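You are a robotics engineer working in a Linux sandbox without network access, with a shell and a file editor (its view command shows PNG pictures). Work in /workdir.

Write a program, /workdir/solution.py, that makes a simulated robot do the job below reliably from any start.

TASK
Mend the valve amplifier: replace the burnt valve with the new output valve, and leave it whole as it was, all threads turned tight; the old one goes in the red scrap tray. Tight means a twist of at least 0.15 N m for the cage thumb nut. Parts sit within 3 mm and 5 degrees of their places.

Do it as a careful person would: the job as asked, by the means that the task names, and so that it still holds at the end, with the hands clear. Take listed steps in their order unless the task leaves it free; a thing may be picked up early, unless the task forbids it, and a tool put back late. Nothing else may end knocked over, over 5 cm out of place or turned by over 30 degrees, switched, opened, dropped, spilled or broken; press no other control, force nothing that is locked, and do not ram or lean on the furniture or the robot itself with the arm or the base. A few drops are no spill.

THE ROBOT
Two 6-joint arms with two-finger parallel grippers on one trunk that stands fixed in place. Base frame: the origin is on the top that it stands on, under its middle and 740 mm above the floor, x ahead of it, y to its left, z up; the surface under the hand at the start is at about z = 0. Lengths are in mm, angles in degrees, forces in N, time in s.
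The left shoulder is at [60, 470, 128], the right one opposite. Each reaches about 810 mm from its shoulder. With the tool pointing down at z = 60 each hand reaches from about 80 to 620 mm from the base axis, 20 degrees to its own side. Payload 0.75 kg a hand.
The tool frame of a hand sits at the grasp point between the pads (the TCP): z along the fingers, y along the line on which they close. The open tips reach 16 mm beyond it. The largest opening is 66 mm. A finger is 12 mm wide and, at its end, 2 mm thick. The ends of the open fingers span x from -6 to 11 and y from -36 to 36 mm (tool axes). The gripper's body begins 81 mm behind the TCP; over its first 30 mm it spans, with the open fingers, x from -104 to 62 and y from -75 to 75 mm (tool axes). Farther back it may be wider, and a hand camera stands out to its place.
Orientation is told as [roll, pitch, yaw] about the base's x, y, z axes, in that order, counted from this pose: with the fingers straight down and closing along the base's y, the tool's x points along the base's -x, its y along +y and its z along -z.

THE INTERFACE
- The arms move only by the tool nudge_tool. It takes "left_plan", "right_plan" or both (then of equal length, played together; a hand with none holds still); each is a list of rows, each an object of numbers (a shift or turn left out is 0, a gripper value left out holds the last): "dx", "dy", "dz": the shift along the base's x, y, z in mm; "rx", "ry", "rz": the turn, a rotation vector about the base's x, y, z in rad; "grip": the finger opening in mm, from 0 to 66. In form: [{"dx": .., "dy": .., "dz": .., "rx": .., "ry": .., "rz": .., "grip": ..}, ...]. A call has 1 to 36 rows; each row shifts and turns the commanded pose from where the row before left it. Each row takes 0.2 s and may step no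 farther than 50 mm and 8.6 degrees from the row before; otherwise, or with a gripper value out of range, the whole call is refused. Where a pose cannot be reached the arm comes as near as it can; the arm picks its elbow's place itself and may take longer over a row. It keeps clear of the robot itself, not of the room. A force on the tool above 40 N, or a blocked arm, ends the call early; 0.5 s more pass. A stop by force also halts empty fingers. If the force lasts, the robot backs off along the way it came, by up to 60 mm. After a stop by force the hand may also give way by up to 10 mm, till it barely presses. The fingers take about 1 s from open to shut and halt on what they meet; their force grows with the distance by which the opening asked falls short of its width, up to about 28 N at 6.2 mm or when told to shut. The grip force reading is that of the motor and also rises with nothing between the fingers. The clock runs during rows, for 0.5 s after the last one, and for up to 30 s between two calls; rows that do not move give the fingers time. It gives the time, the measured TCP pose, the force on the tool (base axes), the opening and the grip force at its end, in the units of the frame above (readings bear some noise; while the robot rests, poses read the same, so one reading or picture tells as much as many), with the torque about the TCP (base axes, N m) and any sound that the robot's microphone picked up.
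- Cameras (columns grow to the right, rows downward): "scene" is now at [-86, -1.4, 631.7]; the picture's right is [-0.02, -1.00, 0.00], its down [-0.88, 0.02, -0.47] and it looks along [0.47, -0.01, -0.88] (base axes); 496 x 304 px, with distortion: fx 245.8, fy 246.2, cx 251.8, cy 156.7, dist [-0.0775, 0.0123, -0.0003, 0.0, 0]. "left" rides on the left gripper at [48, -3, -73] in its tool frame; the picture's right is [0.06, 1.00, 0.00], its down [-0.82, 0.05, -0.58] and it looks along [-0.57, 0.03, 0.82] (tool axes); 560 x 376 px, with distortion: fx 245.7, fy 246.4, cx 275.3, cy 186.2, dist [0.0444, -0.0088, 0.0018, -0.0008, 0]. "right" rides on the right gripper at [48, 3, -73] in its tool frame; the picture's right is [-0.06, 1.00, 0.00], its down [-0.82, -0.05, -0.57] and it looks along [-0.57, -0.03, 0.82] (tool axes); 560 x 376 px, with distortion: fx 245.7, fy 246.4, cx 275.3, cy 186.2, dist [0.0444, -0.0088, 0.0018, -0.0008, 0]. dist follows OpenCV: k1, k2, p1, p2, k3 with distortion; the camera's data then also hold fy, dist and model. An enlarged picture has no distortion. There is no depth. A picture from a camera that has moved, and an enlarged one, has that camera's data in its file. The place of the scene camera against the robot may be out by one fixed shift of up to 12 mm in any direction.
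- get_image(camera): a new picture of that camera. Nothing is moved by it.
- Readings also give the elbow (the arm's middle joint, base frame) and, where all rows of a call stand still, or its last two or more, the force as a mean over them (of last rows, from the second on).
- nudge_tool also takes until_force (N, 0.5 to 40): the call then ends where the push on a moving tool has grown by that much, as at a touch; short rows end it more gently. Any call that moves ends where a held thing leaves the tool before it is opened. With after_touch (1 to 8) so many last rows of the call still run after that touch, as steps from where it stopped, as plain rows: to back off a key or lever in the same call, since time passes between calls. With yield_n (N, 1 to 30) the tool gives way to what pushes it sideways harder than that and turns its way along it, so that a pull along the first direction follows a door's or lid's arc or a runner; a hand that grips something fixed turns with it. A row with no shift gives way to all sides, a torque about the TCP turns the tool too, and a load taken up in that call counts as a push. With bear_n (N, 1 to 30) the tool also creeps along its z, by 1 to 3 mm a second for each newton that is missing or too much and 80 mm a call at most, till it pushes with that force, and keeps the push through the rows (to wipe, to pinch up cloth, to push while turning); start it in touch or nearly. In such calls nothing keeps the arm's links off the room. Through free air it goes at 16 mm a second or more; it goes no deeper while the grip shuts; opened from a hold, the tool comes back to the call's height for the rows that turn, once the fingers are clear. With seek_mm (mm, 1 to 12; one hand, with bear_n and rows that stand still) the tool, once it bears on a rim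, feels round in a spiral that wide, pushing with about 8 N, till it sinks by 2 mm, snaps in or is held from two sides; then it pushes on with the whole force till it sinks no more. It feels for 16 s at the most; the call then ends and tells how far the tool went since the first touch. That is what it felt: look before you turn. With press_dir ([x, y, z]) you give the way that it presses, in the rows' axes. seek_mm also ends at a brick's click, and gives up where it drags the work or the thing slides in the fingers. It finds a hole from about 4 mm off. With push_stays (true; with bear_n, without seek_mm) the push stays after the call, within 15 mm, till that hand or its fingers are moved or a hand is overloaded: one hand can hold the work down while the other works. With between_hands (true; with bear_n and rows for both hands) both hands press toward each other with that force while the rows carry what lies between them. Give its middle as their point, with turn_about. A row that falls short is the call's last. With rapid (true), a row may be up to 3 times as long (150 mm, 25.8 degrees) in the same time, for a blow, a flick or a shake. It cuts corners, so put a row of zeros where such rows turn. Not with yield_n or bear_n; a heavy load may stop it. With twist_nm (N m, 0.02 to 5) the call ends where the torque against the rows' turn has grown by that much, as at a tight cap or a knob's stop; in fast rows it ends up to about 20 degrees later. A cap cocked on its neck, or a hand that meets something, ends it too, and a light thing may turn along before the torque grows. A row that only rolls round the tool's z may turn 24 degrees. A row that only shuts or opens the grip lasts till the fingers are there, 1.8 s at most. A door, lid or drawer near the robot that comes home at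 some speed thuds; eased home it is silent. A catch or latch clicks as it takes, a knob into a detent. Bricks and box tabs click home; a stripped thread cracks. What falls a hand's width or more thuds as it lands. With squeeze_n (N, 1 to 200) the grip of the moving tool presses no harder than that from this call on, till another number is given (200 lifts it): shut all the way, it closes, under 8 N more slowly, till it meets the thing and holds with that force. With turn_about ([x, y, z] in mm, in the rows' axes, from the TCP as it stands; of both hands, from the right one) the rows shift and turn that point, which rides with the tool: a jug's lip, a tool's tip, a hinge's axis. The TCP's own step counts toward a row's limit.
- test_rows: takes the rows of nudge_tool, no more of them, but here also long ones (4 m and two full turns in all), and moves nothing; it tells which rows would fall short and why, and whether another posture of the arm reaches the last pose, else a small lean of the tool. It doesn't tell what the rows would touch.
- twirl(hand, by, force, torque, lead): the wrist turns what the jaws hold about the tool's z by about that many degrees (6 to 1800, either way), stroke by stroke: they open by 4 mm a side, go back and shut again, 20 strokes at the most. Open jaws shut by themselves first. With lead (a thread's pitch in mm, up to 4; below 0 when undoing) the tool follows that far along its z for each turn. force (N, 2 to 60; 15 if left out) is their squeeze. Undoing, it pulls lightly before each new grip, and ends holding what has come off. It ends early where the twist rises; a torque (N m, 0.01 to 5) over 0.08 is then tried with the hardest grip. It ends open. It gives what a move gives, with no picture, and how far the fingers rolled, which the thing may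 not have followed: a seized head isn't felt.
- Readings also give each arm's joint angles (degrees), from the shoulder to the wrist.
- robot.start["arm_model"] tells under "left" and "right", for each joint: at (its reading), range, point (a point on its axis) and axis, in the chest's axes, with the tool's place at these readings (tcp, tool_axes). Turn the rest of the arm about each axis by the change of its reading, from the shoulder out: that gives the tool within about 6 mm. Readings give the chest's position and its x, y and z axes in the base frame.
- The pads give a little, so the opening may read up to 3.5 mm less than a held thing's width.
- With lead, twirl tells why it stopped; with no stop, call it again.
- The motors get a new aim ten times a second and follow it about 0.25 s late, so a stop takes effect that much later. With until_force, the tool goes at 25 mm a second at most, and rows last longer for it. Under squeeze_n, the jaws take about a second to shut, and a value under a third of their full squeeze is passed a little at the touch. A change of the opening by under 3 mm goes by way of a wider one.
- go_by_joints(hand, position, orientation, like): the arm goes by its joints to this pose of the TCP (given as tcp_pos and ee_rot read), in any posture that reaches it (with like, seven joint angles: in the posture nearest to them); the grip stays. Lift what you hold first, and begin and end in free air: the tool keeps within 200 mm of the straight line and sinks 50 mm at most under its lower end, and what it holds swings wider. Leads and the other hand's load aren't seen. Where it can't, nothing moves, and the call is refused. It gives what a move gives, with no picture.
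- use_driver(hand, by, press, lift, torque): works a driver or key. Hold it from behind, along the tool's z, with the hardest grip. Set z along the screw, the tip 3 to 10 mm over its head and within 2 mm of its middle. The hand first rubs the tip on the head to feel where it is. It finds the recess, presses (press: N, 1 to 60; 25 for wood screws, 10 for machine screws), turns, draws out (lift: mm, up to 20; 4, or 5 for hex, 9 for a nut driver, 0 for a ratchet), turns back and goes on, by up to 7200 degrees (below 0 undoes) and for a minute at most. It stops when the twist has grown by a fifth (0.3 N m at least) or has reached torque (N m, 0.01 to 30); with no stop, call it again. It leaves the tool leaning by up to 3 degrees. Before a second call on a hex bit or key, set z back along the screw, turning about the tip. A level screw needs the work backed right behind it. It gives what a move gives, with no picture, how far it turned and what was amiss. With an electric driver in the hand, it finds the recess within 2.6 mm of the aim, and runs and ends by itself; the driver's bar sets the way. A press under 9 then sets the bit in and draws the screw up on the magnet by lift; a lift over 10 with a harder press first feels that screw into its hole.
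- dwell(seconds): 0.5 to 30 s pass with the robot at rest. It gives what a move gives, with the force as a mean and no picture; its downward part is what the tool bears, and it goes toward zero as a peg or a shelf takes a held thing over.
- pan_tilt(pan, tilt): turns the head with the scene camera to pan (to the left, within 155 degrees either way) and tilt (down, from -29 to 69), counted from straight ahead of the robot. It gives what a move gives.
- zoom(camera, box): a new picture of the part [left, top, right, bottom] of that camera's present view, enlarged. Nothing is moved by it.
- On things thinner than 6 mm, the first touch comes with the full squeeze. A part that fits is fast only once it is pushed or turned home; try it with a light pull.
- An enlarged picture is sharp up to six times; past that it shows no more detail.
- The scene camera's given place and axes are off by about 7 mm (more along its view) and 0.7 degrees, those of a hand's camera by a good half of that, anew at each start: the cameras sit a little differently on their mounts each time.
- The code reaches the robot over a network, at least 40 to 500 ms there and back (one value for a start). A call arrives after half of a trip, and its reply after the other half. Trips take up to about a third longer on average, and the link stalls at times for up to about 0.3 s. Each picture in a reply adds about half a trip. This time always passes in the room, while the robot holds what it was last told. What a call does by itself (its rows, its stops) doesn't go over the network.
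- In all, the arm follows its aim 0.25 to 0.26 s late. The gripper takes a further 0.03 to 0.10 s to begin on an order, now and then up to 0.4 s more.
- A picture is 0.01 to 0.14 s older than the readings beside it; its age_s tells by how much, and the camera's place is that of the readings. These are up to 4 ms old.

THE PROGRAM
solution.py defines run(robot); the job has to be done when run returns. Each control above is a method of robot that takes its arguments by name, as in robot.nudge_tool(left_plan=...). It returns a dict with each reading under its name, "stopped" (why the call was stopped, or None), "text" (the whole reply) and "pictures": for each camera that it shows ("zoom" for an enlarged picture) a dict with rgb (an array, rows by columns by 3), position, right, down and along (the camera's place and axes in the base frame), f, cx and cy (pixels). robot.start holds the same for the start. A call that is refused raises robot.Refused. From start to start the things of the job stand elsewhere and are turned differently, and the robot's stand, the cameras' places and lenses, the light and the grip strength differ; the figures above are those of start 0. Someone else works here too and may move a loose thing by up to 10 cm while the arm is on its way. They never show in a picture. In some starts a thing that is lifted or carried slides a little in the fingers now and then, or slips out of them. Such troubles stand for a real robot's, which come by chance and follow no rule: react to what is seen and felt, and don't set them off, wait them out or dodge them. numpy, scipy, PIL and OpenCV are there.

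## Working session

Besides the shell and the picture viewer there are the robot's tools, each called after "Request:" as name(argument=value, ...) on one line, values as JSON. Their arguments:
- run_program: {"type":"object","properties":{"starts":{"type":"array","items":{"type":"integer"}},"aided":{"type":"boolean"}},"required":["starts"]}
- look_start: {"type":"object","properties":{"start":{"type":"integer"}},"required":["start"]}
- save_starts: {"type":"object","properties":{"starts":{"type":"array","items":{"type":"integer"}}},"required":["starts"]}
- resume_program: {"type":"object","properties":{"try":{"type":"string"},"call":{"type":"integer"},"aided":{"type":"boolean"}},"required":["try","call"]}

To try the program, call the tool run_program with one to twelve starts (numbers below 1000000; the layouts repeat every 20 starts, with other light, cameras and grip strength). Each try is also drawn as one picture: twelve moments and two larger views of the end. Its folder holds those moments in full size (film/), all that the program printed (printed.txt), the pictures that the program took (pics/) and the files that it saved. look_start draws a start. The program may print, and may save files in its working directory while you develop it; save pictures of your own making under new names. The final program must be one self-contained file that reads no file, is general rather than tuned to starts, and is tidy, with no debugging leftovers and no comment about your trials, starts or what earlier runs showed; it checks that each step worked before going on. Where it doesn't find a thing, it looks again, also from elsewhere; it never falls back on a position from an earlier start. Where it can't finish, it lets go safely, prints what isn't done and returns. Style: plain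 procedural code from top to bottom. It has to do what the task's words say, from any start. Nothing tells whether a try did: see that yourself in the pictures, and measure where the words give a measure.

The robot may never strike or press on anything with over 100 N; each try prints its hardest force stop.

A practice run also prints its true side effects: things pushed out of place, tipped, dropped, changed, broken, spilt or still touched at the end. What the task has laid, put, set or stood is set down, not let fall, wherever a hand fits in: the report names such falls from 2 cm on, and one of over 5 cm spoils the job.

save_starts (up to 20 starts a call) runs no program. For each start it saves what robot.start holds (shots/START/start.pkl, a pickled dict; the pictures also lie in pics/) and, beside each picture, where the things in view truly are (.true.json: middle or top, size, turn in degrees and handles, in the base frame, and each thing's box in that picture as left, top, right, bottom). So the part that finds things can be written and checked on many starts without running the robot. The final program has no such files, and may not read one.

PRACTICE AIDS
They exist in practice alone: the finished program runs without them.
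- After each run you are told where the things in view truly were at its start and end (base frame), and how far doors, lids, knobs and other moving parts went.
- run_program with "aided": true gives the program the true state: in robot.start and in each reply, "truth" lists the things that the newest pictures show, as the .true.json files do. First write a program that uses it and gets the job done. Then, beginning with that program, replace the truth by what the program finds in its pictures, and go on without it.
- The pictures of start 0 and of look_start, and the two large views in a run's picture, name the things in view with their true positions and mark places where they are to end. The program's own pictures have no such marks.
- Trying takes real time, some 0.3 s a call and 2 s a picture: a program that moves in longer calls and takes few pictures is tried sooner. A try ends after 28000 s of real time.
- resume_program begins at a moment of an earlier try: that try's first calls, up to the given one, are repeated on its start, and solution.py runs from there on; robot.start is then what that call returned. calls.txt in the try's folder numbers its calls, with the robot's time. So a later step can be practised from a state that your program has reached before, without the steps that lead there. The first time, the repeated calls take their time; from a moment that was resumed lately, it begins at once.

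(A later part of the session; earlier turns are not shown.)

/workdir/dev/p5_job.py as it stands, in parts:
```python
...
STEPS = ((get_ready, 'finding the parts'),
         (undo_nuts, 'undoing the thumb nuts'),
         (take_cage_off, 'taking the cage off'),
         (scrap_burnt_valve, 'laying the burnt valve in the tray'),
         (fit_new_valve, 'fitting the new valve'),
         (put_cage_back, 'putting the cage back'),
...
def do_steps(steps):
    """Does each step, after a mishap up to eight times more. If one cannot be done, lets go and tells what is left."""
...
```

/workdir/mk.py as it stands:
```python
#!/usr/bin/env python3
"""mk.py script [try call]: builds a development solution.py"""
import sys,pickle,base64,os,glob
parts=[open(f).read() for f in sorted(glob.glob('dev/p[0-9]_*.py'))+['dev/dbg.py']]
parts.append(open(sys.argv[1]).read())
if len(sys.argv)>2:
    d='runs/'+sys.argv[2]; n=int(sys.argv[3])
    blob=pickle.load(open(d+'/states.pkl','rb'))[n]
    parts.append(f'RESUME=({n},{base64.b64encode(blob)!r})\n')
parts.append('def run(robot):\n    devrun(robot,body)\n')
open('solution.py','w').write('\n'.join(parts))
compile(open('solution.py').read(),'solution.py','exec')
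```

```bash
cd /workdir; grep -v "bearing\|settled\|tray at\|burnt valve at\|travel\|strokes" runs/046_start501/dbg.txt | cut -c1-200 | head -40
```

```text
[295]    >> nudge_tool stopped in row 1 (right hand): the held thing left the tool; the commanded pose is now the measured one | STOPPED stopped in row 1 (right hand): the held thing left the tool; th
[295] TROUBLE x stopped in row 1 (right hand): the held thing left the tool; the commanded pose is now the measured one 
[295] STEP putting the thumb nuts on 656.00
[301] right nut at [   8. -120.   64.] score 0.64 n 85 x [ 0.65 -0.6   0.07] [ 0.02 -0.01 -0.  ]
[301] survey {'tray': '[  92.38 -275.36   -0.24] tilt [ 0.13 -0.07] yaw 0.2', 'burnt valve': '[  90.89 -318.07   21.47] tilt [88.08 -0.35] yaw 89.8', 'right nut': '[  -0.35 -122.31   64.07] tilt [ 0.0
[301] take right nut right [  -0.36 -120.82   87.57] tilt [ 0.02 -0.01] yaw 90.0
[303] sight right nut score 0.66 n 68 x [ 0.5  -0.62 -0.01] [-0.16  0.05 -0.  ]
[305] sight right nut score 0.66 n 68 x [-0.36 -0.19 -0.  ] [-0.14 -0.01  0.  ]
[308] shut right t 678.60 [  -0.29 -121.88   87.57] tilt [-0.17  0.06] yaw 90.0 F [-1.7, -2.7, 3.8] T [0.04, -0.09, 0.0] gap 22.50 gf 32.50 q6 -24.20
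[309] pull right t 680.40 [  -0.29 -121.79   87.66] tilt [-0.36  0.17] yaw 90.0 F [-1.4, -2.9, -16.1] T [0.17, -0.19, -0.05] gap 22.50 gf 33.20 q6 -24.20
[310] pull right t 682.10 [  -0.39 -121.79   87.75] tilt [-0.46  0.27] yaw 90.0 F [-3.8, -6.8, -23.3] T [0.22, -0.08, -0.01] gap 22.50 gf 33.00 q6 -24.20
[311] pull right t 683.70 [  -0.4  -121.79   87.85] tilt [-0.56  0.17] yaw 90.1 F [-0.7, -3.6, -21.5] T [0.09, -0.06, 0.05] gap 22.50 gf 33.40 q6 -24.10
[312] pull right t 685.40 [  -0.3  -121.8    88.95] tilt [-0.76  0.18] yaw 90.1 F [-3.8, -6.5, -24.6] T [0.17, -0.04, 0.15] gap 22.50 gf 33.20 q6 -24.10
[313] pull right t 686.80 [  -0.3  -121.8    89.15] tilt [-0.76  0.28] yaw 90.0 F [-2.2, -3.3, -24.9] T [0.12, -0.11, 0.07] gap 22.50 gf 32.50 q6 -24.10
[316] TROUBLE putting the thumb nuts on the right nut does not come away 
[323] amp score 0.75 n 668 x [-1.55 -1.32  0.68] [-0.07  0.08  0.09]
[323] amp moved by [-0.26  0.1   0.  ] -0.15
[326] survey {'tray': '[  92.32 -275.07   -0.22] tilt [ 0.18 -0.04] yaw 0.2', 'burnt valve': '[  90.97 -317.6    21.45] tilt [88.05 -0.39] yaw 89.8'} unseen []
[326] STEP tightening the thumb nuts 700.80
[374] twists {'left': ([0.1, 0.12, 0.14, 0.14, 0.08, 0.17, 0.15, 0.15, 0.16, 0.16, 0.11, 0.14, 0.16, 0.15], [0.15, 0.11, 0.46, 0.39, 0.37, 0.35]), 'right': ([0.13, 0.11, 0.14, 0.15, 0.09, 0.14, 0.12, 
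[378] STEP the last check 909.10
[383] survey {'tray': '[  92.4  -275.15   -0.2 ] tilt [ 0.14 -0.1 ] yaw 0.2', 'burnt valve': '[  91.   -317.73   21.33] tilt [88.07 -0.46] yaw 89.7'} unseen []
[386] amp score 0.80 n 669 x [-0.96 -1.21  0.45] [-0.04  0.02  0.12]
[386] amp moved by [0.03 0.03 0.  ] 0.06
```

```bash
cd /workdir && grep "STEP" runs/043_start518/dbg.txt; cat > dev/h11.py <<'E'
def body():
    do_steps(STEPS[4:5])
E
./mk.py dev/h11.py 043_start518 153
```

```text
[1] STEP finding the parts 1.20
[17] STEP undoing the thumb nuts 25.20
[84] STEP taking the cage off 275.10
[108] STEP laying the burnt valve in the tray 321.80
[153] STEP fitting the new valve 407.30
```

Request:
resume_program(try="043_start518", call=153)

```text
start 518: the program ran to its end; ended at 600 s after 100 calls; force stops 0; side effects: none; picture: runs/047_start518/film.png
truly, at the start (base frame, mm): valve cage middle [252.0, 100.0, 104.0], turned -90.0 degrees; output valve middle [252.0, 154.0, 100.0], turned -90.0 degrees; output valve middle [106.0, -61.0, 15.0], turned -172.0 degrees; rectifier valve middle [252.0, 46.0, 100.0], turned -90.0 degrees; cage thumb nut middle [252.0, 222.0, 68.0], turned -90.0 degrees; cage thumb nut middle [252.0, -22.0, 68.0], turned -90.0 degrees; burnt valve middle [252.0, 100.0, 100.0], turned -90.0 degrees; red scrap tray top [345.0, -175.0, 4.0], turned -90.0 degrees; amplifier chassis middle [293.0, 100.0, 62.0], turned -90.0 degrees; leaflet middle [540.0, 152.0, 133.0], turned -81.0 degrees; valve holder middle [143.0, -224.0, 10.0], turned 10.0 degrees; scrap tray middle [345.0, -175.0, 17.0], turned -90.0 degrees
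truly, at the end (base frame, mm): valve cage middle [341.0, 440.0, 48.0], turned -90.0 degrees; output valve middle [252.0, 154.0, 100.0], turned -90.0 degrees; output valve middle [252.0, 100.0, 100.0], turned -90.0 degrees; rectifier valve middle [252.0, 46.0, 100.0], turned -90.0 degrees; cage thumb nut middle [276.0, 312.0, 10.0], turned -13.0 degrees; cage thumb nut middle [228.0, -104.0, 10.0], turned -4.0 degrees; burnt valve middle [344.0, -171.0, 20.0], turned 168.0 degrees; red scrap tray top [345.0, -175.0, 4.0], turned -90.0 degrees; amplifier chassis middle [293.0, 100.0, 62.0], turned -90.0 degrees; leaflet middle [540.0, 152.0, 133.0], turned -81.0 degrees; valve holder middle [143.0, -224.0, 10.0], turned 10.0 degrees; scrap tray middle [345.0, -175.0, 17.0], turned -90.0 degrees
The amplifier is mended.
```

```bash
cd /workdir; grep "rearrange\|TROUBLE\|steadied\|touched\|take \|>>\|above" runs/047_start518/dbg.txt | cut -c1-280 | head -40
```

```text
[160] rearrange new valve right 4 [-141.   -203.78   17.56] tilt [87.05 13.64] yaw 98.9 tool [-151.02 -139.93   23.42] tilt [19.76  3.1 ] yaw 98.9 to 92 [-98.78 -49.49  17.64] tilt [44.02 76.2 ] yaw 150.0 [-154.77  -17.16   23.37] tilt [ 9.94 17.22] yaw 150.0
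[179] touched right -8 [ 1.06 -1.76  1.59 -0.7  -0.32 -0.21] [1.7, 3.9, 11.7]
[181] steadied right t 464.50 [-157.01  -14.59   24.97] tilt [10.   15.88] yaw 150.4 F [0.8, 6.0, -0.2] T [-0.09, -0.02, -0.02] gap 31.10 gf 0.10 q6 -77.30
[191] rearrange new valve left 4 [-98.63 -46.96  17.42] tilt [43.73 76.39] yaw 150.2 tool [-159.34  -12.21   22.24] tilt [-19.87 -34.71] yaw -29.8 to 0 [-120.   36.    0.] tilt [0. 0.] yaw 0.0 [-127.23   36.     69.75] tilt [ -0.   -51.98] yaw 180.0
[207] touched left -5 [-0.74  1.47 -2.63  0.18  0.88  0.6 ] [-2.6, 3.2, 13.3]
[209] steadied left t 523.90 [-127.65   34.72   72.58] tilt [  0.83 -53.6 ] yaw 179.7 F [1.7, 2.5, -0.9] T [-0.1, 0.04, -0.13] gap 31.60 gf 0.00 q6 -47.10
[224] take new valve left [-117.32   33.91   74.39] tilt [0.19 0.22] yaw -146.4
[246] touched left 2 [-0.34  0.68 -2.08 -0.08 -0.1  -0.03] [0.1, -0.6, 2.9]
[247]    >> nudge_tool heard: snap | STOPPED None
[250] above 0.35 0 []
```

```bash
cd /workdir; ls; ls dev; cp -r dev dev_bak11; wc -l dev/p*.py; cat mk.py; cat final.py
```

```text
dev
dev_bak1
dev_bak10
dev_bak2
dev_bak3
dev_bak4
dev_bak5
dev_bak6
dev_bak7
dev_bak8
dev_bak9
final.py
mk.py
mont.py
pics
runs
shots
solution.py
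start0
ba0.py
ba1.py
core.py
core_v1.py
dbg.py
e1.py
e10.py
e11.py
e12.py
e2.py
e3.py
e4.py
e5.py
e6.py
e7.py
e8.py
e9.py
ed.py
f1.py
f2.py
f3.py
f4.py
f5.py
fin1.py
fin2.pkl
fin2.py
fr1.py
fr2.py
fr3.py
g1.py
g2.py
g3.py
g4.py
h1.py
h10.py
h11.py
h2.py
h3.py
h4.py
h5.py
h6.py
h7.py
h8.py
h9.py
head.txt
kin1.py
lastscene.py
lib0.py
mock.py
off.py
p1_base.py
p2_arm.py
p3_move.py
p4_see.py
p5_job.py
t1.py
t2.py
trk.py
vt.py
  405 dev/p1_base.py
  174 dev/p2_arm.py
  269 dev/p3_move.py
  354 dev/p4_see.py
  841 dev/p5_job.py
 2043 total
#!/usr/bin/env python3
"""mk.py script [try call]: builds a development solution.py"""
import sys,pickle,base64,os,glob
parts=[open(f).read() for f in sorted(glob.glob('dev/p[0-9]_*.py'))+['dev/dbg.py']]
parts.append(open(sys.argv[1]).read())
if len(sys.argv)>2:
    d='runs/'+sys.argv[2]; n=int(sys.argv[3])
    blob=pickle.load(open(d+'/states.pkl','rb'))[n]
    parts.append(f'RESUME=({n},{base64.b64encode(blob)!r})\n')
parts.append('def run(robot):\n    devrun(robot,body)\n')
open('solution.py','w').write('\n'.join(parts))
compile(open('solution.py').read(),'solution.py','exec')
#!/usr/bin/env python3
"""Builds the final solution.py from the parts, without the development calls."""
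import glob, re, sys, ast
src = '\n\n'.join(open(f).read().rstrip('\n') + '\n' for f in sorted(glob.glob('dev/p[0-9]_*.py')))
src = '\n'.join(l for l in src.split('\n') if not re.match(r'\s*(dbg|dbg_fit|dbg_map|show)\(', l))
src = open('dev/head.txt').read() + src + '\n\ndef run(robot):\n    begin(robot)\n    do_steps(STEPS)\n'
out = sys.argv[1] if len(sys.argv) > 1 else 'solution.py'
open(out, 'w').write(src)
tree = ast.parse(src)
for n, l in enumerate(src.split('\n'), 1):
    if len(l) > 120 or l != l.rstrip(): print('long', n, len(l), l[:70])
import builtins
loads = [x.id for x in ast.walk(tree) if isinstance(x, ast.Name) and isinstance(x.ctx, ast.Load)]
top = [x.name for x in tree.body if isinstance(x, (ast.FunctionDef, ast.ClassDef))]
top += [t.id for x in tree.body if isinstance(x, ast.Assign) for t in ast.walk(x) if isinstance(t, ast.Name) and isinstance(t.ctx, ast.Store)]
top += [(a.asname or a.name) for x in tree.body if isinstance(x, (ast.Import, ast.ImportFrom)) for a in x.names]
print('unused', [n for n in top if n not in loads])
for f in tree.body:
    if isinstance(f, ast.FunctionDef):
        st = {x.id for x in ast.walk(f) if isinstance(x, ast.Name) and isinstance(x.ctx, ast.Store)} | {a.arg for a in ast.walk(f) if isinstance(a, ast.arg)}
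        st |= {x.name for x in ast.walk(f) if isinstance(x, (ast.FunctionDef, ast.ExceptHandler)) and x is not f}
        ld = {x.id for x in ast.walk(f) if isinstance(x, ast.Name) and isinstance(x.ctx, ast.Load)}
        if st - ld - {'_'}: print(f.name, 'unused', st - ld - {'_'})
        if ld - st - set(top) - set(dir(builtins)): print(f.name, 'UNDEFINED', ld - st - set(top) - set(dir(builtins)))
print(len(src.split('\n')), 'lines')
```

```bash
cd /workdir; cat dev/head.txt dev/p1_base.py
```

```text
"""Mends the valve amplifier: takes off the thumb nuts and the cage, lays the burnt valve in the scrap tray, presses
the new one into its socket, and puts the cage and the nuts back, tight.

Things are found by fitting their edges to the pictures. The arms are soft and their readings are off, so each hand
takes its bearings from the amplifier with its own camera before it does anything exact. Poses are 4 x 4 matrices in
the amplifier's frame, lengths are in mm. The steps of the job are listed at the end of the file.
"""
import itertools

import cv2
import numpy as np
from scipy.sparse.csgraph import dijkstra
from scipy.spatial.transform import Rotation as Rot

S = {}                                   # everything that is learnt during one run
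SIDE = {'left': 1, 'right': -1}
OTHER = {'left': 'right', 'right': 'left'}
DEG = np.pi / 180
UP = np.array([0., 0., 1.])
FINGERS_DOWN = np.diag([-1., 1., -1.])
JOINTS = [0, 1, 3, 4, 5, 6]


class Missed(Exception):
    """A step did not work out."""


# ---------------------------------------------------------------- frames

def frame(p=(0, 0, 0), R=np.eye(3)):
    T = np.eye(4)
    T[:3, :3], T[:3, 3] = R, p
    return T


def turn(v):
    return Rot.from_rotvec(np.array(v, float)).as_matrix()


def inv(T):
    return frame(-T[:3, :3].T @ T[:3, 3], T[:3, :3].T)


def put(T, P):
    return np.asarray(P, float) @ T[:3, :3].T + T[:3, 3]


def shifted(T, x, pivot=None):
    """T shifted by x[:3] and turned by the rotation vector x[3:] about the pivot."""
    pivot = T[:3, 3] if pivot is None else pivot
    R = turn(x[3:])
    return frame(pivot + R @ (T[:3, 3] - pivot) + x[:3], R @ T[:3, :3])


def between(A, B):
    """The shift and the turn that take A to B."""
    return np.r_[B[:3, 3] - A[:3, 3], Rot.from_matrix(B[:3, :3] @ A[:3, :3].T).as_rotvec()]


def raised(T, dz):
    return frame(T[:3, 3] + dz * UP, T[:3, :3])


def upright(p, yaw):
    """Tool pose with the fingers straight down."""
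    return frame(p, turn(UP * yaw * DEG) @ FINGERS_DOWN)


def wrap(angle):
    return (angle + 180) % 360 - 180


def yaw_of(T):
    """Turn of a thing, or of a tool that points down, about the vertical."""
    return np.degrees(np.arctan2(-T[0, 1], T[1, 1]))


def spread(mm, degrees):
    return np.diag(np.r_[np.ones(3) * mm, np.ones(3) * np.multiply(degrees, DEG)] ** 2)


def lattice(*axes):
    return np.stack(np.meshgrid(*[np.atleast_1d(a) for a in axes], indexing='ij'), -1).reshape(-1, len(axes)) * 1.


def span(half, step):
    return np.arange(-half, half + step / 2, step)


# ---------------------------------------------------------------- pictures

def make_view(picture):
    R = Rot.from_matrix(np.array([picture['right'], picture['down'], picture['along']], float).T).as_matrix()
    rgb = np.ascontiguousarray(picture['rgb'])
    return dict(T=frame(picture['position'], R), f=np.array([picture['f'], picture.get('fy', picture['f'])]),
                c=np.array([picture['cx'], picture['cy']]), dist=np.array(picture.get('dist', np.zeros(5)), float),
                rgb=rgb, im=16 * np.sqrt(cv2.GaussianBlur(rgb.astype(np.float32), (0, 0), 0.6) + 4),
                hidden=np.zeros(rgb.shape[:2], bool))


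def project(view, P):
    q = (np.asarray(P, float) - view['T'][:3, 3]) @ view['T'][:3, :3]
    depth = np.maximum(q[..., 2], 0.45 * np.hypot(q[..., 0], q[..., 1]) + 1e-6)
    x, y = q[..., 0] / depth, q[..., 1] / depth
    k1, k2, p1, p2, k3 = view['dist']
    r = x * x + y * y
    g = 1 + r * (k1 + r * (k2 + r * k3))
    return np.stack([x * g + 2 * p1 * x * y + p2 * (r + 2 * x * x),
                     y * g + p1 * (r + 2 * y * y) + 2 * p2 * x * y], -1) * view['f'] + view['c']


def sample(image, uv):
    uv = np.asarray(uv, np.float32)
    flat = uv.reshape(-1, uv.shape[-2], 2)
    out = cv2.remap(image, flat[..., 0], flat[..., 1], cv2.INTER_LINEAR, borderMode=cv2.BORDER_REPLICATE)
    return out.reshape(uv.shape[:-1] + image.shape[2:])


def in_sight(view, uv, margin=3):
    h, w = view['hidden'].shape
    u, v = uv[..., 0], uv[..., 1]
    inside = (u > margin) & (u < w - 1 - margin) & (v > margin) & (v < h - 1 - margin)
    return inside & ~view['hidden'][np.clip(v, 0, h - 1).astype(int), np.clip(u, 0, w - 1).astype(int)]


def hide(view, P, margin=4):
    """Leaves out of the view what lies behind the hull of the points P."""
    mask = np.zeros(view['hidden'].shape, np.uint8)
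    cv2.fillConvexPoly(mask, cv2.convexHull(np.round(project(view, P)).astype(np.int32)), 1)
    view['hidden'] = view['hidden'] | (cv2.dilate(mask, np.ones((2 * margin + 1,) * 2)) > 0)


# ---------------------------------------------------------------- shapes: rows of edge points and their directions

def line(a, b, n):
    a, b = np.array(a, float), np.array(b, float)
    t = (np.arange(n) + 0.5) / n
    return np.c_[a + t[:, None] * (b - a), np.tile((b - a) / np.linalg.norm(b - a), (n, 1))]


def ring(centre, r, n, start=0., sweep=360.):
    a = (start + sweep * (np.arange(n) + 0.5) / n) * DEG
    return np.c_[centre[0] + r * np.cos(a), centre[1] + r * np.sin(a), np.full(n, float(centre[2])),
                 -np.sin(a), np.cos(a), np.zeros(n)]


def oblong(x0, x1, y0, y1, z, nx, ny, cut=2):
    return ([line((x, y0 + cut, z), (x, y1 - cut, z), ny) for x in (x0, x1)]
            + [line((x0 + cut, y, z), (x1 - cut, y, z), nx) for y in (y0, y1)])


def corners(box):
    return np.array([[x, y, z] for x in box[0:2] for y in box[2:4] for z in box[4:6]], float)


def unblocked(E, eye, boxes):
    """The edge points that no box (x0, x1, y0, y1, z0, z1) hides from the eye."""
    boxes = np.array(boxes, float)[:, None]
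    d = eye - E[:, :3]
    d = np.where(np.abs(d) < 1e-6, 1e-6, d)
    a, b = (boxes[..., 0::2] + 1.2 - E[:, :3]) / d, (boxes[..., 1::2] - 1.2 - E[:, :3]) / d
    near, far = np.minimum(a, b).max(-1), np.maximum(a, b).min(-1)
    return E[~((near < far) & (far > 0) & (near < 1)).any(0)]


STUD_Y, VALVE_Y, DECK, SLOT_PITCH = 122., 54., 56., 11.
TRANSFORMERS = ((84.45, 114.5, 46.3, 130., DECK, 123.), (84.35, 114.3, -51., 14.8, DECK, 111.))
AMP_BOXES = ((-36, 132, -150, 150, 3, 55), (70, 129, 56, 119, DECK, 114), (72, 125, -43, 6, DECK, 104),
             (88, 112, -97, -73, DECK, 110), (92, 108, -135, -119, DECK, 101)) + TRANSFORMERS
KNOBS = (-52, -36, -135, 10, 12, 42)
SEATS = {'cage': frame((0, 0, DECK)), 'burnt valve': frame((0, 0, 57)), 'new valve': frame((0, 0, 57)),
         'left nut': frame((0, STUD_Y, 58)), 'right nut': frame((0, -STUD_Y, 58))}


def mounted(name):
    return np.array_equal(S['at'].get(name), SEATS.get(name, 0))


def cage_edges():
    E = oblong(-27.1, 27.1, -80.1, 80.1, 96, 12, 36, 5) + oblong(-27.1, 27.1, -80.1, 80.1, 81.1, 8, 24, 5)
    for s in (1, -1):
        E += [line((x, s * 84, 0.6), (x, s * 131, 0.6), 12) for x in (-13.25, 13.25)]
        E.append(line((-9, s * 136.3, 0.6), (9, s * 136.3, 0.6), 6))
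    return np.vstack(E)


def amp_shape(eye):
    """The amplifier, with the parts that are on it now; the origin is on the table under the middle socket."""
    E = oblong(-35.8, 132.5, -150, 150, 55.2, 40, 70) + oblong(-35.8, 132.5, -150, 150, 3.4, 20, 35)
    E += [ring((x, y, DECK), 3.45, 12) for x in (-27.45, 124.15) for y in (-141.25, 141.25)]
    for x0, x1, y0, y1, _, top in TRANSFORMERS:
        E += oblong(x0, x1, y0, y1, top, 7, 18)
        E += [line((x, y, 60), (x, y, top - 2), 10) for x in (x0, x1) for y in (y0, y1)]
    E += [ring((100.3, -84.3, 111.8), 14.6, 24), ring((100.6, -127.3, 102.4), 10.3, 16)]
    boxes = list(AMP_BOXES)
    if mounted('cage'):
        E.append(cage_edges() + [0, 0, DECK, 0, 0, 0])
        boxes.append((-27, 27, -80, 80, DECK, 152))
    else:
        middle = [0] * (mounted('burnt valve') or mounted('new valve'))
        boxes += [(-15, 15, y - 15, y + 15, DECK, 143) for y in [-VALVE_Y, VALVE_Y] + middle]
    for hand, s in SIDE.items():
        if mounted(hand + ' nut'):
            E.append(ring((0, s * STUD_Y, 76.3), 11.9, 32))
            boxes.append((-11, 11, s * STUD_Y - 11, s * STUD_Y + 11, 66, 76))
    return unblocked(np.vstack(E), eye, boxes)


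def cage_shape(eye):
    """The cage with its rim and the slots in its top; a slot's near edge is the cleaner one."""
    E = [line((-15, y + side, 96), (15, y + side, 96), 6 if side * (eye[1] - y) > 0 else 2)
         for y in span(66, SLOT_PITCH) for side in (-2, 2) if eye[2] - 96 > 0.3 * np.hypot(eye[0], eye[1])]
    E += [line((-22, y, 96), (22, y, 96), 14) for y in (-80.1, 80.1)] + oblong(-27.1, 27.1, -80.1, 80.1, 0, 8, 24, 5)
    return unblocked(np.vstack(E + [cage_edges()]), eye, [(-27, 27, -80, 80, 0, 96)])


CAGE_SOLIDS = np.array([corners((-27, 27, -80, 80, 0, 96))] + [corners(box) for s in (1, -1) for box in (
    (-27, 27, 0, 80 * s, 81, 96), (26 * s, 27 * s, -80, 80, 0, 8), (-27, 27, 79 * s, 80 * s, 0, 8),
    (-13, 13, 80 * s, 136 * s, 0, 1))])


def tray_shape(eye):
    E = oblong(-49.7, 49.7, -74.7, 74.7, 34, 24, 36, 12) + oblong(-50, 50, -75, 75, 0, 16, 24, 12)
    return unblocked(np.vstack(E), eye, [(-50, 50, -75, 75, 0, 34)])


def outline(eye, solid):
    """The outline of a convex body that is round about its z, given by its profile (r, z) from the bottom up."""
    far, side, path = np.hypot(eye[0], eye[1]), np.arctan2(eye[1], eye[0]), []
    for (r0, z0), (r1, z1) in zip([(0, solid[0][1])] + solid, solid + [(0, solid[-1][1])]):
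        facing = np.arccos(np.clip((r0 * (z1 - z0) + (r1 - r0) * (eye[2] - z0)) / ((z1 - z0) * far + 1e-9), -1, 1))
        path += [(facing, r0, z0), (facing, r1, z1)]
    path = np.array(path)
    way = np.r_[0, np.cumsum(np.hypot(np.diff(path[:, 0]) * path[1:, 1], np.hypot(*np.diff(path[:, 1:], axis=0).T)))]
    a, r, z = (np.interp(np.arange(1, way[-1], 2)[:, None] + [0, .01], way, column) for column in path.T)
    P = np.vstack([np.dstack([r * np.cos(side + s * a), r * np.sin(side + s * a), z])[np.sin(a[:, 0]) > 1e-6]
                   for s in (1, -1)])
    return np.c_[P[:, 0], 100 * (P[:, 1] - P[:, 0])]


def round_shape(eye, solids, rings):
    """Edges of a thing that is round about its z: the outlines of its solid parts, and rings (r, z) that show on it."""
    E = np.vstack([outline(eye, solid) for solid in solids])
    E = np.vstack([E[~np.isin(E[:, 2], [z for _, z in rings])]] + [ring((0, 0, z), r, 40) for r, z in rings])
    way = (eye - E[:, :3]) / np.linalg.norm(eye - E[:, :3], axis=1)[:, None]
    P = E[:, None, :3] + way[:, None] * np.geomspace(1, 90, 40)[:, None]
    inside = [np.hypot(P[..., 0], P[..., 1]) < np.interp(P[..., 2], *np.array(solid).T[::-1], 0, 0) - 0.4
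              for solid in solids]
    return E[~np.any(inside, (0, 2))]


def nut_shape(eye):
    return round_shape(eye, [[(7, 0), (7, 10)], [(11.9, 10.5), (11.9, 18.3)]], [(7, 0), (11.9, 10.5), (11.9, 18.3)])


VALVE_BASE, VALVE_TOP = [(15.9, 14), (15.9, 33)], [(14.75, 74), (13.2, 81), (8.05, 85.7)]


def valve_shape(eye):
    """The origin is at the tip of the spigot, and the white stripe faces -x. Two discs show through the glass."""
    return round_shape(eye, [VALVE_BASE, [(12.6, 68), (14.75, 72.9)] + VALVE_TOP],
                       [(15.9, 33), (14.4, 33.7), (12.6, 39.65), (12.6, 68), (14.75, 72.9), (8.05, 85.7)])


def burnt_shape(eye):
    """The glass of the burnt valve is brown, under a long white top."""
    return round_shape(eye, [VALVE_BASE, [(14.4, 33.7), (14.4, 63.75)], [(14.75, 63.75)] + VALVE_TOP],
                       [(14.4, 33.7), (14.75, 63.75)])


def finger_shape(gap):
    E = []
    for s in (1, -1):
        E += [line((7.7, s * (gap / 2 + .1), 16), (0.1, s * gap / 2, 15.45), 10),
              line((-0.88, s * (gap / 2 - .05), 15.4), (-22.93, s * (gap / 2 + 6.08), -45), 40)[1:],
              line((8.63, s * (gap / 2 + 1.93), 16), (15.96, s * (gap / 2 + 17.22), -20), 30)[1:]]
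    return np.vstack(E)


FINGERTIPS = np.array([4., 0., 16.])
FINGER_HULL = np.array([[9, 0, 16], [-1, 0, 16], [9, 2, 16], [-28, 7.6, -60], [16, 17.2, -20], [22, 45, -45],
                        [0, 45, -62], [0, 7.6, -62]])


def hoops(*sizes):
    return np.vstack([ring((0, 0, z), r, 8, 22.5)[:, :3] for r, z in sizes])


# For each kind of thing: its edges, points on its outside, the boxes that it fills and their rounding, the tilts at
# which it can rest and at which it may be set down, the height at which it is gripped, where that point then lies in
# the tool's frame, how far the fingers go down round it, the opening before and after, its weight, the points that
# have to meet their places, and how far one picture can be trusted on its height and tilt.
KINDS = {
    'nut': dict(shape=nut_shape, hull=hoops((7, 0), (12, 10), (12, 19)), boxes=[(-4, 4, -4, 4, 6, 12)], rounding=8,
                tilts=(0, 64, 90, 180), set_downs=(0, 12, 64, 90, 100, 180), grip=14.5, pad=(1.5, 0, 9), depth=20,
                wide=36, width=22.4, weight=0.4, tips=[(0, 0, 0), (0, 0, 10)], trust=0.05),
    'valve': dict(shape=valve_shape, hull=hoops((4, 0), (16, 14), (16, 34), (15, 55), (15, 76), (8, 86)),
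                  boxes=[(0, 0, 0, 0, 16, 72)], rounding=16,
                  tilts=(0, 92), set_downs=(0, 92), grip=66, pad=(1.5, 0, 8), depth=36, wide=42, width=27.6, weight=0.4,
                  tips=[(0, 0, 0), (0, 0, 20)], trust=1),
    'cage': dict(shape=cage_shape, hull=np.vstack([lattice((-27, 27), span(80, 32), (0, 48, 96)),
                                                   lattice(0, (-80, 80), (0, 48)),
                                                   lattice((-13, 13), (-136, -117, -98, 98, 117, 136), 0)]),
                 boxes=[(-27, 27, -80, 80, 0, 96), (-13, 13, -136, 136, 0, 2)], rounding=0,
                 tilts=(0,), set_downs=(0, 130), grip=88.5, pad=(0, 0, 5), depth=27, wide=66, width=53.4, weight=2,
                 tips=[(0, STUD_Y, 0), (0, -STUD_Y, 0)], trust=1),
    'tray': dict(shape=tray_shape, hull=corners((-50, 50, -75, 75, 0, 34)), rounding=0, tilts=(0,), trust=1,
                 boxes=[(-50, 50, -75, 75, 0, 4), (-50, -45, -75, 75, 0, 34), (45, 50, -75, 75, 0, 34),
                        (-50, 50, -75, -70, 0, 34), (-50, 50, 70, 75, 0, 34)])}
KINDS['burnt valve'] = dict(KINDS['valve'], shape=burnt_shape)


def kind(name):
    return KINDS.get(name) or KINDS[name.split()[-1]]


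def is_round(name):
    return name.endswith(('nut', 'valve'))


def middle_of(name):
    return kind(name)['hull'][:, 2].max() / 2 * UP


# ---------------------------------------------------------------- fitting shapes to pictures

def picture_edges(view, T, E):
    uv = project(view, put(T, E[:, :3]))
    t = project(view, put(T, E[:, :3] + 0.5 * E[:, 3:])) - uv
    return uv, t / (np.linalg.norm(t, axis=1)[:, None] + 1e-9)


def nearest_edges(view, T, shape, reach):
    """For each edge point of the shape: the edge next to it in the picture, its normal, and a weight."""
    E = shape(put(inv(T), view['T'][:3, 3]))
    uv, t = picture_edges(view, T, E)
    ok = in_sight(view, uv)
    E, uv, t = E[ok], uv[ok], t[ok]
    n = np.c_[-t[:, 1], t[:, 0]]
    if not len(E):
        return E[:, :3], uv, n, np.zeros(0)
    s = np.arange(-reach - 1.5, reach + 1.51, 0.5)
    profile = sum(sample(view['im'], (uv + k * t)[:, None] + s[None, :, None] * n[:, None]) for k in (-1, 0, 1)) / 3
    g, s = np.linalg.norm(profile[:, 4:] - profile[:, :-4], axis=2) / 2, s[2:-2]
    peak = (g[:, 1:-1] >= g[:, :-2]) & (g[:, 1:-1] > g[:, 2:])
    merit = peak * np.sqrt(g[:, 1:-1]) * np.exp(-0.5 * (s[1:-1] / (0.7 * reach)) ** 2)
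    i, k = merit.argmax(1) + 1, np.arange(len(E))
    before, best, after = g[k, i - 1], g[k, i], g[k, i + 1]
    offset = np.clip(s[i] + 0.25 * (before - after) / np.minimum(before - 2 * best + after, -1e-6), -reach, reach)
    return E[:, :3], uv + offset[:, None] * n, n, np.clip((best - 2) / 8, 0, 1) * (merit.max(1) > 0)


def fit(views, shape, T0, cov, pivot=None, reaches=(8, 5, 3, 2, 2), x=np.zeros(6)):
    """Pose of a shape from its edges in the views, with T0 and cov as what was known before.
    Gives the pose, its step x from T0, the share of edges that match, and the information of the pictures."""
    L = np.linalg.cholesky(cov + spread(1e-4, 1e-4))
    z = np.linalg.solve(L, x)
    for reach in reaches:
        found = [(view,) + nearest_edges(view, shifted(T0, L @ z, pivot), shape, reach) for view in views]
        weight = np.concatenate([f[4] for f in found])
        if len(weight) < 12:
            return dict(T=T0, x=np.zeros(6), score=0., count=0, info=np.zeros((6, 6)))

        def misses(step):
            T = shifted(T0, step, pivot)
            return np.concatenate([((project(v, put(T, P)) - uv) * n).sum(1) for v, P, uv, n, _ in found])

        for _ in range(3):
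            r = misses(L @ z)
            J = np.stack([(misses(L @ z + e * h) - r) / h for e, h in zip(np.eye(6), [.01] * 3 + [1e-4] * 3)], 1)
            W = weight / (1 + (r / (0.25 * reach)) ** 2) ** 2 / 2
            info = J.T @ (J * W[:, None])
            z = z - np.linalg.solve(L.T @ info @ L + np.eye(6), L.T @ J.T @ (W * r) + z)
    match = weight * np.exp(-misses(L @ z) ** 2)
    return dict(T=shifted(T0, L @ z, pivot), x=L @ z, score=match.mean(), count=len(weight), info=info)


def edge_maps(view):
    """For twelve directions: how much of an edge of that direction lies near each pixel."""
    im = cv2.GaussianBlur(view['im'], (0, 0), 0.8)
    gx, gy = cv2.Sobel(im, -1, 1, 0) / 8, cv2.Sobel(im, -1, 0, 1) / 8
    maps = []
    for a in np.arange(12) * np.pi / 12:
        along = np.linalg.norm(gx * np.cos(a) + gy * np.sin(a), axis=2)
        across = np.linalg.norm(gy * np.cos(a) - gx * np.sin(a), axis=2)
        m = np.clip((across - 2 * along - 1) / 5, 0, 1).astype(np.float32)
        m[view['hidden']] = 0.1
        m = cv2.GaussianBlur(cv2.dilate(m, np.ones((3, 3))), (0, 0), 1.5)
        maps.append(m - 0.5 * cv2.GaussianBlur(m, (0, 0), 12))
    return np.pad(np.array(maps), ((0, 0), (1, 1), (1, 1)))


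def best_steps(view, shape, T0, steps, pivot, apart, n, maps=None):
    """The n steps from T0, a way apart, at which the shape lies best on the picture's edges, each with its merit."""
    maps = edge_maps(view) if maps is None else maps
    E = shape(put(inv(T0), view['T'][:3, 3]))
    E = E[::len(E) // 200 + 1]
    P, D = put(T0, E[:, :3]) - pivot, E[:, 3:] @ T0[:3, :3].T
    merit = []
    for part in np.array_split(steps, len(steps) // 1500 + 1):
        R = Rot.from_rotvec(part[:, 3:]).as_matrix().transpose(0, 2, 1)
        Q = P @ R + pivot + part[:, None, :3]
        uv = project(view, Q)
        t = project(view, Q + 0.5 * D @ R) - uv
        way = np.round(np.arctan2(t[..., 1], t[..., 0]) * 12 / np.pi).astype(int) % 12
        merit.append(maps[way, np.clip(uv[..., 1] + 1.5, 0, maps.shape[1] - 1).astype(int),
                          np.clip(uv[..., 0] + 1.5, 0, maps.shape[2] - 1).astype(int)].sum(1) / np.sqrt(len(E) + 1))
    merit, best = np.concatenate(merit), []
    for _ in range(n):
        best.append((merit.max(), steps[merit.argmax()]))
        merit[np.linalg.norm((steps - best[-1][1]) / apart, axis=1) < 1] = -np.inf
    return best
```

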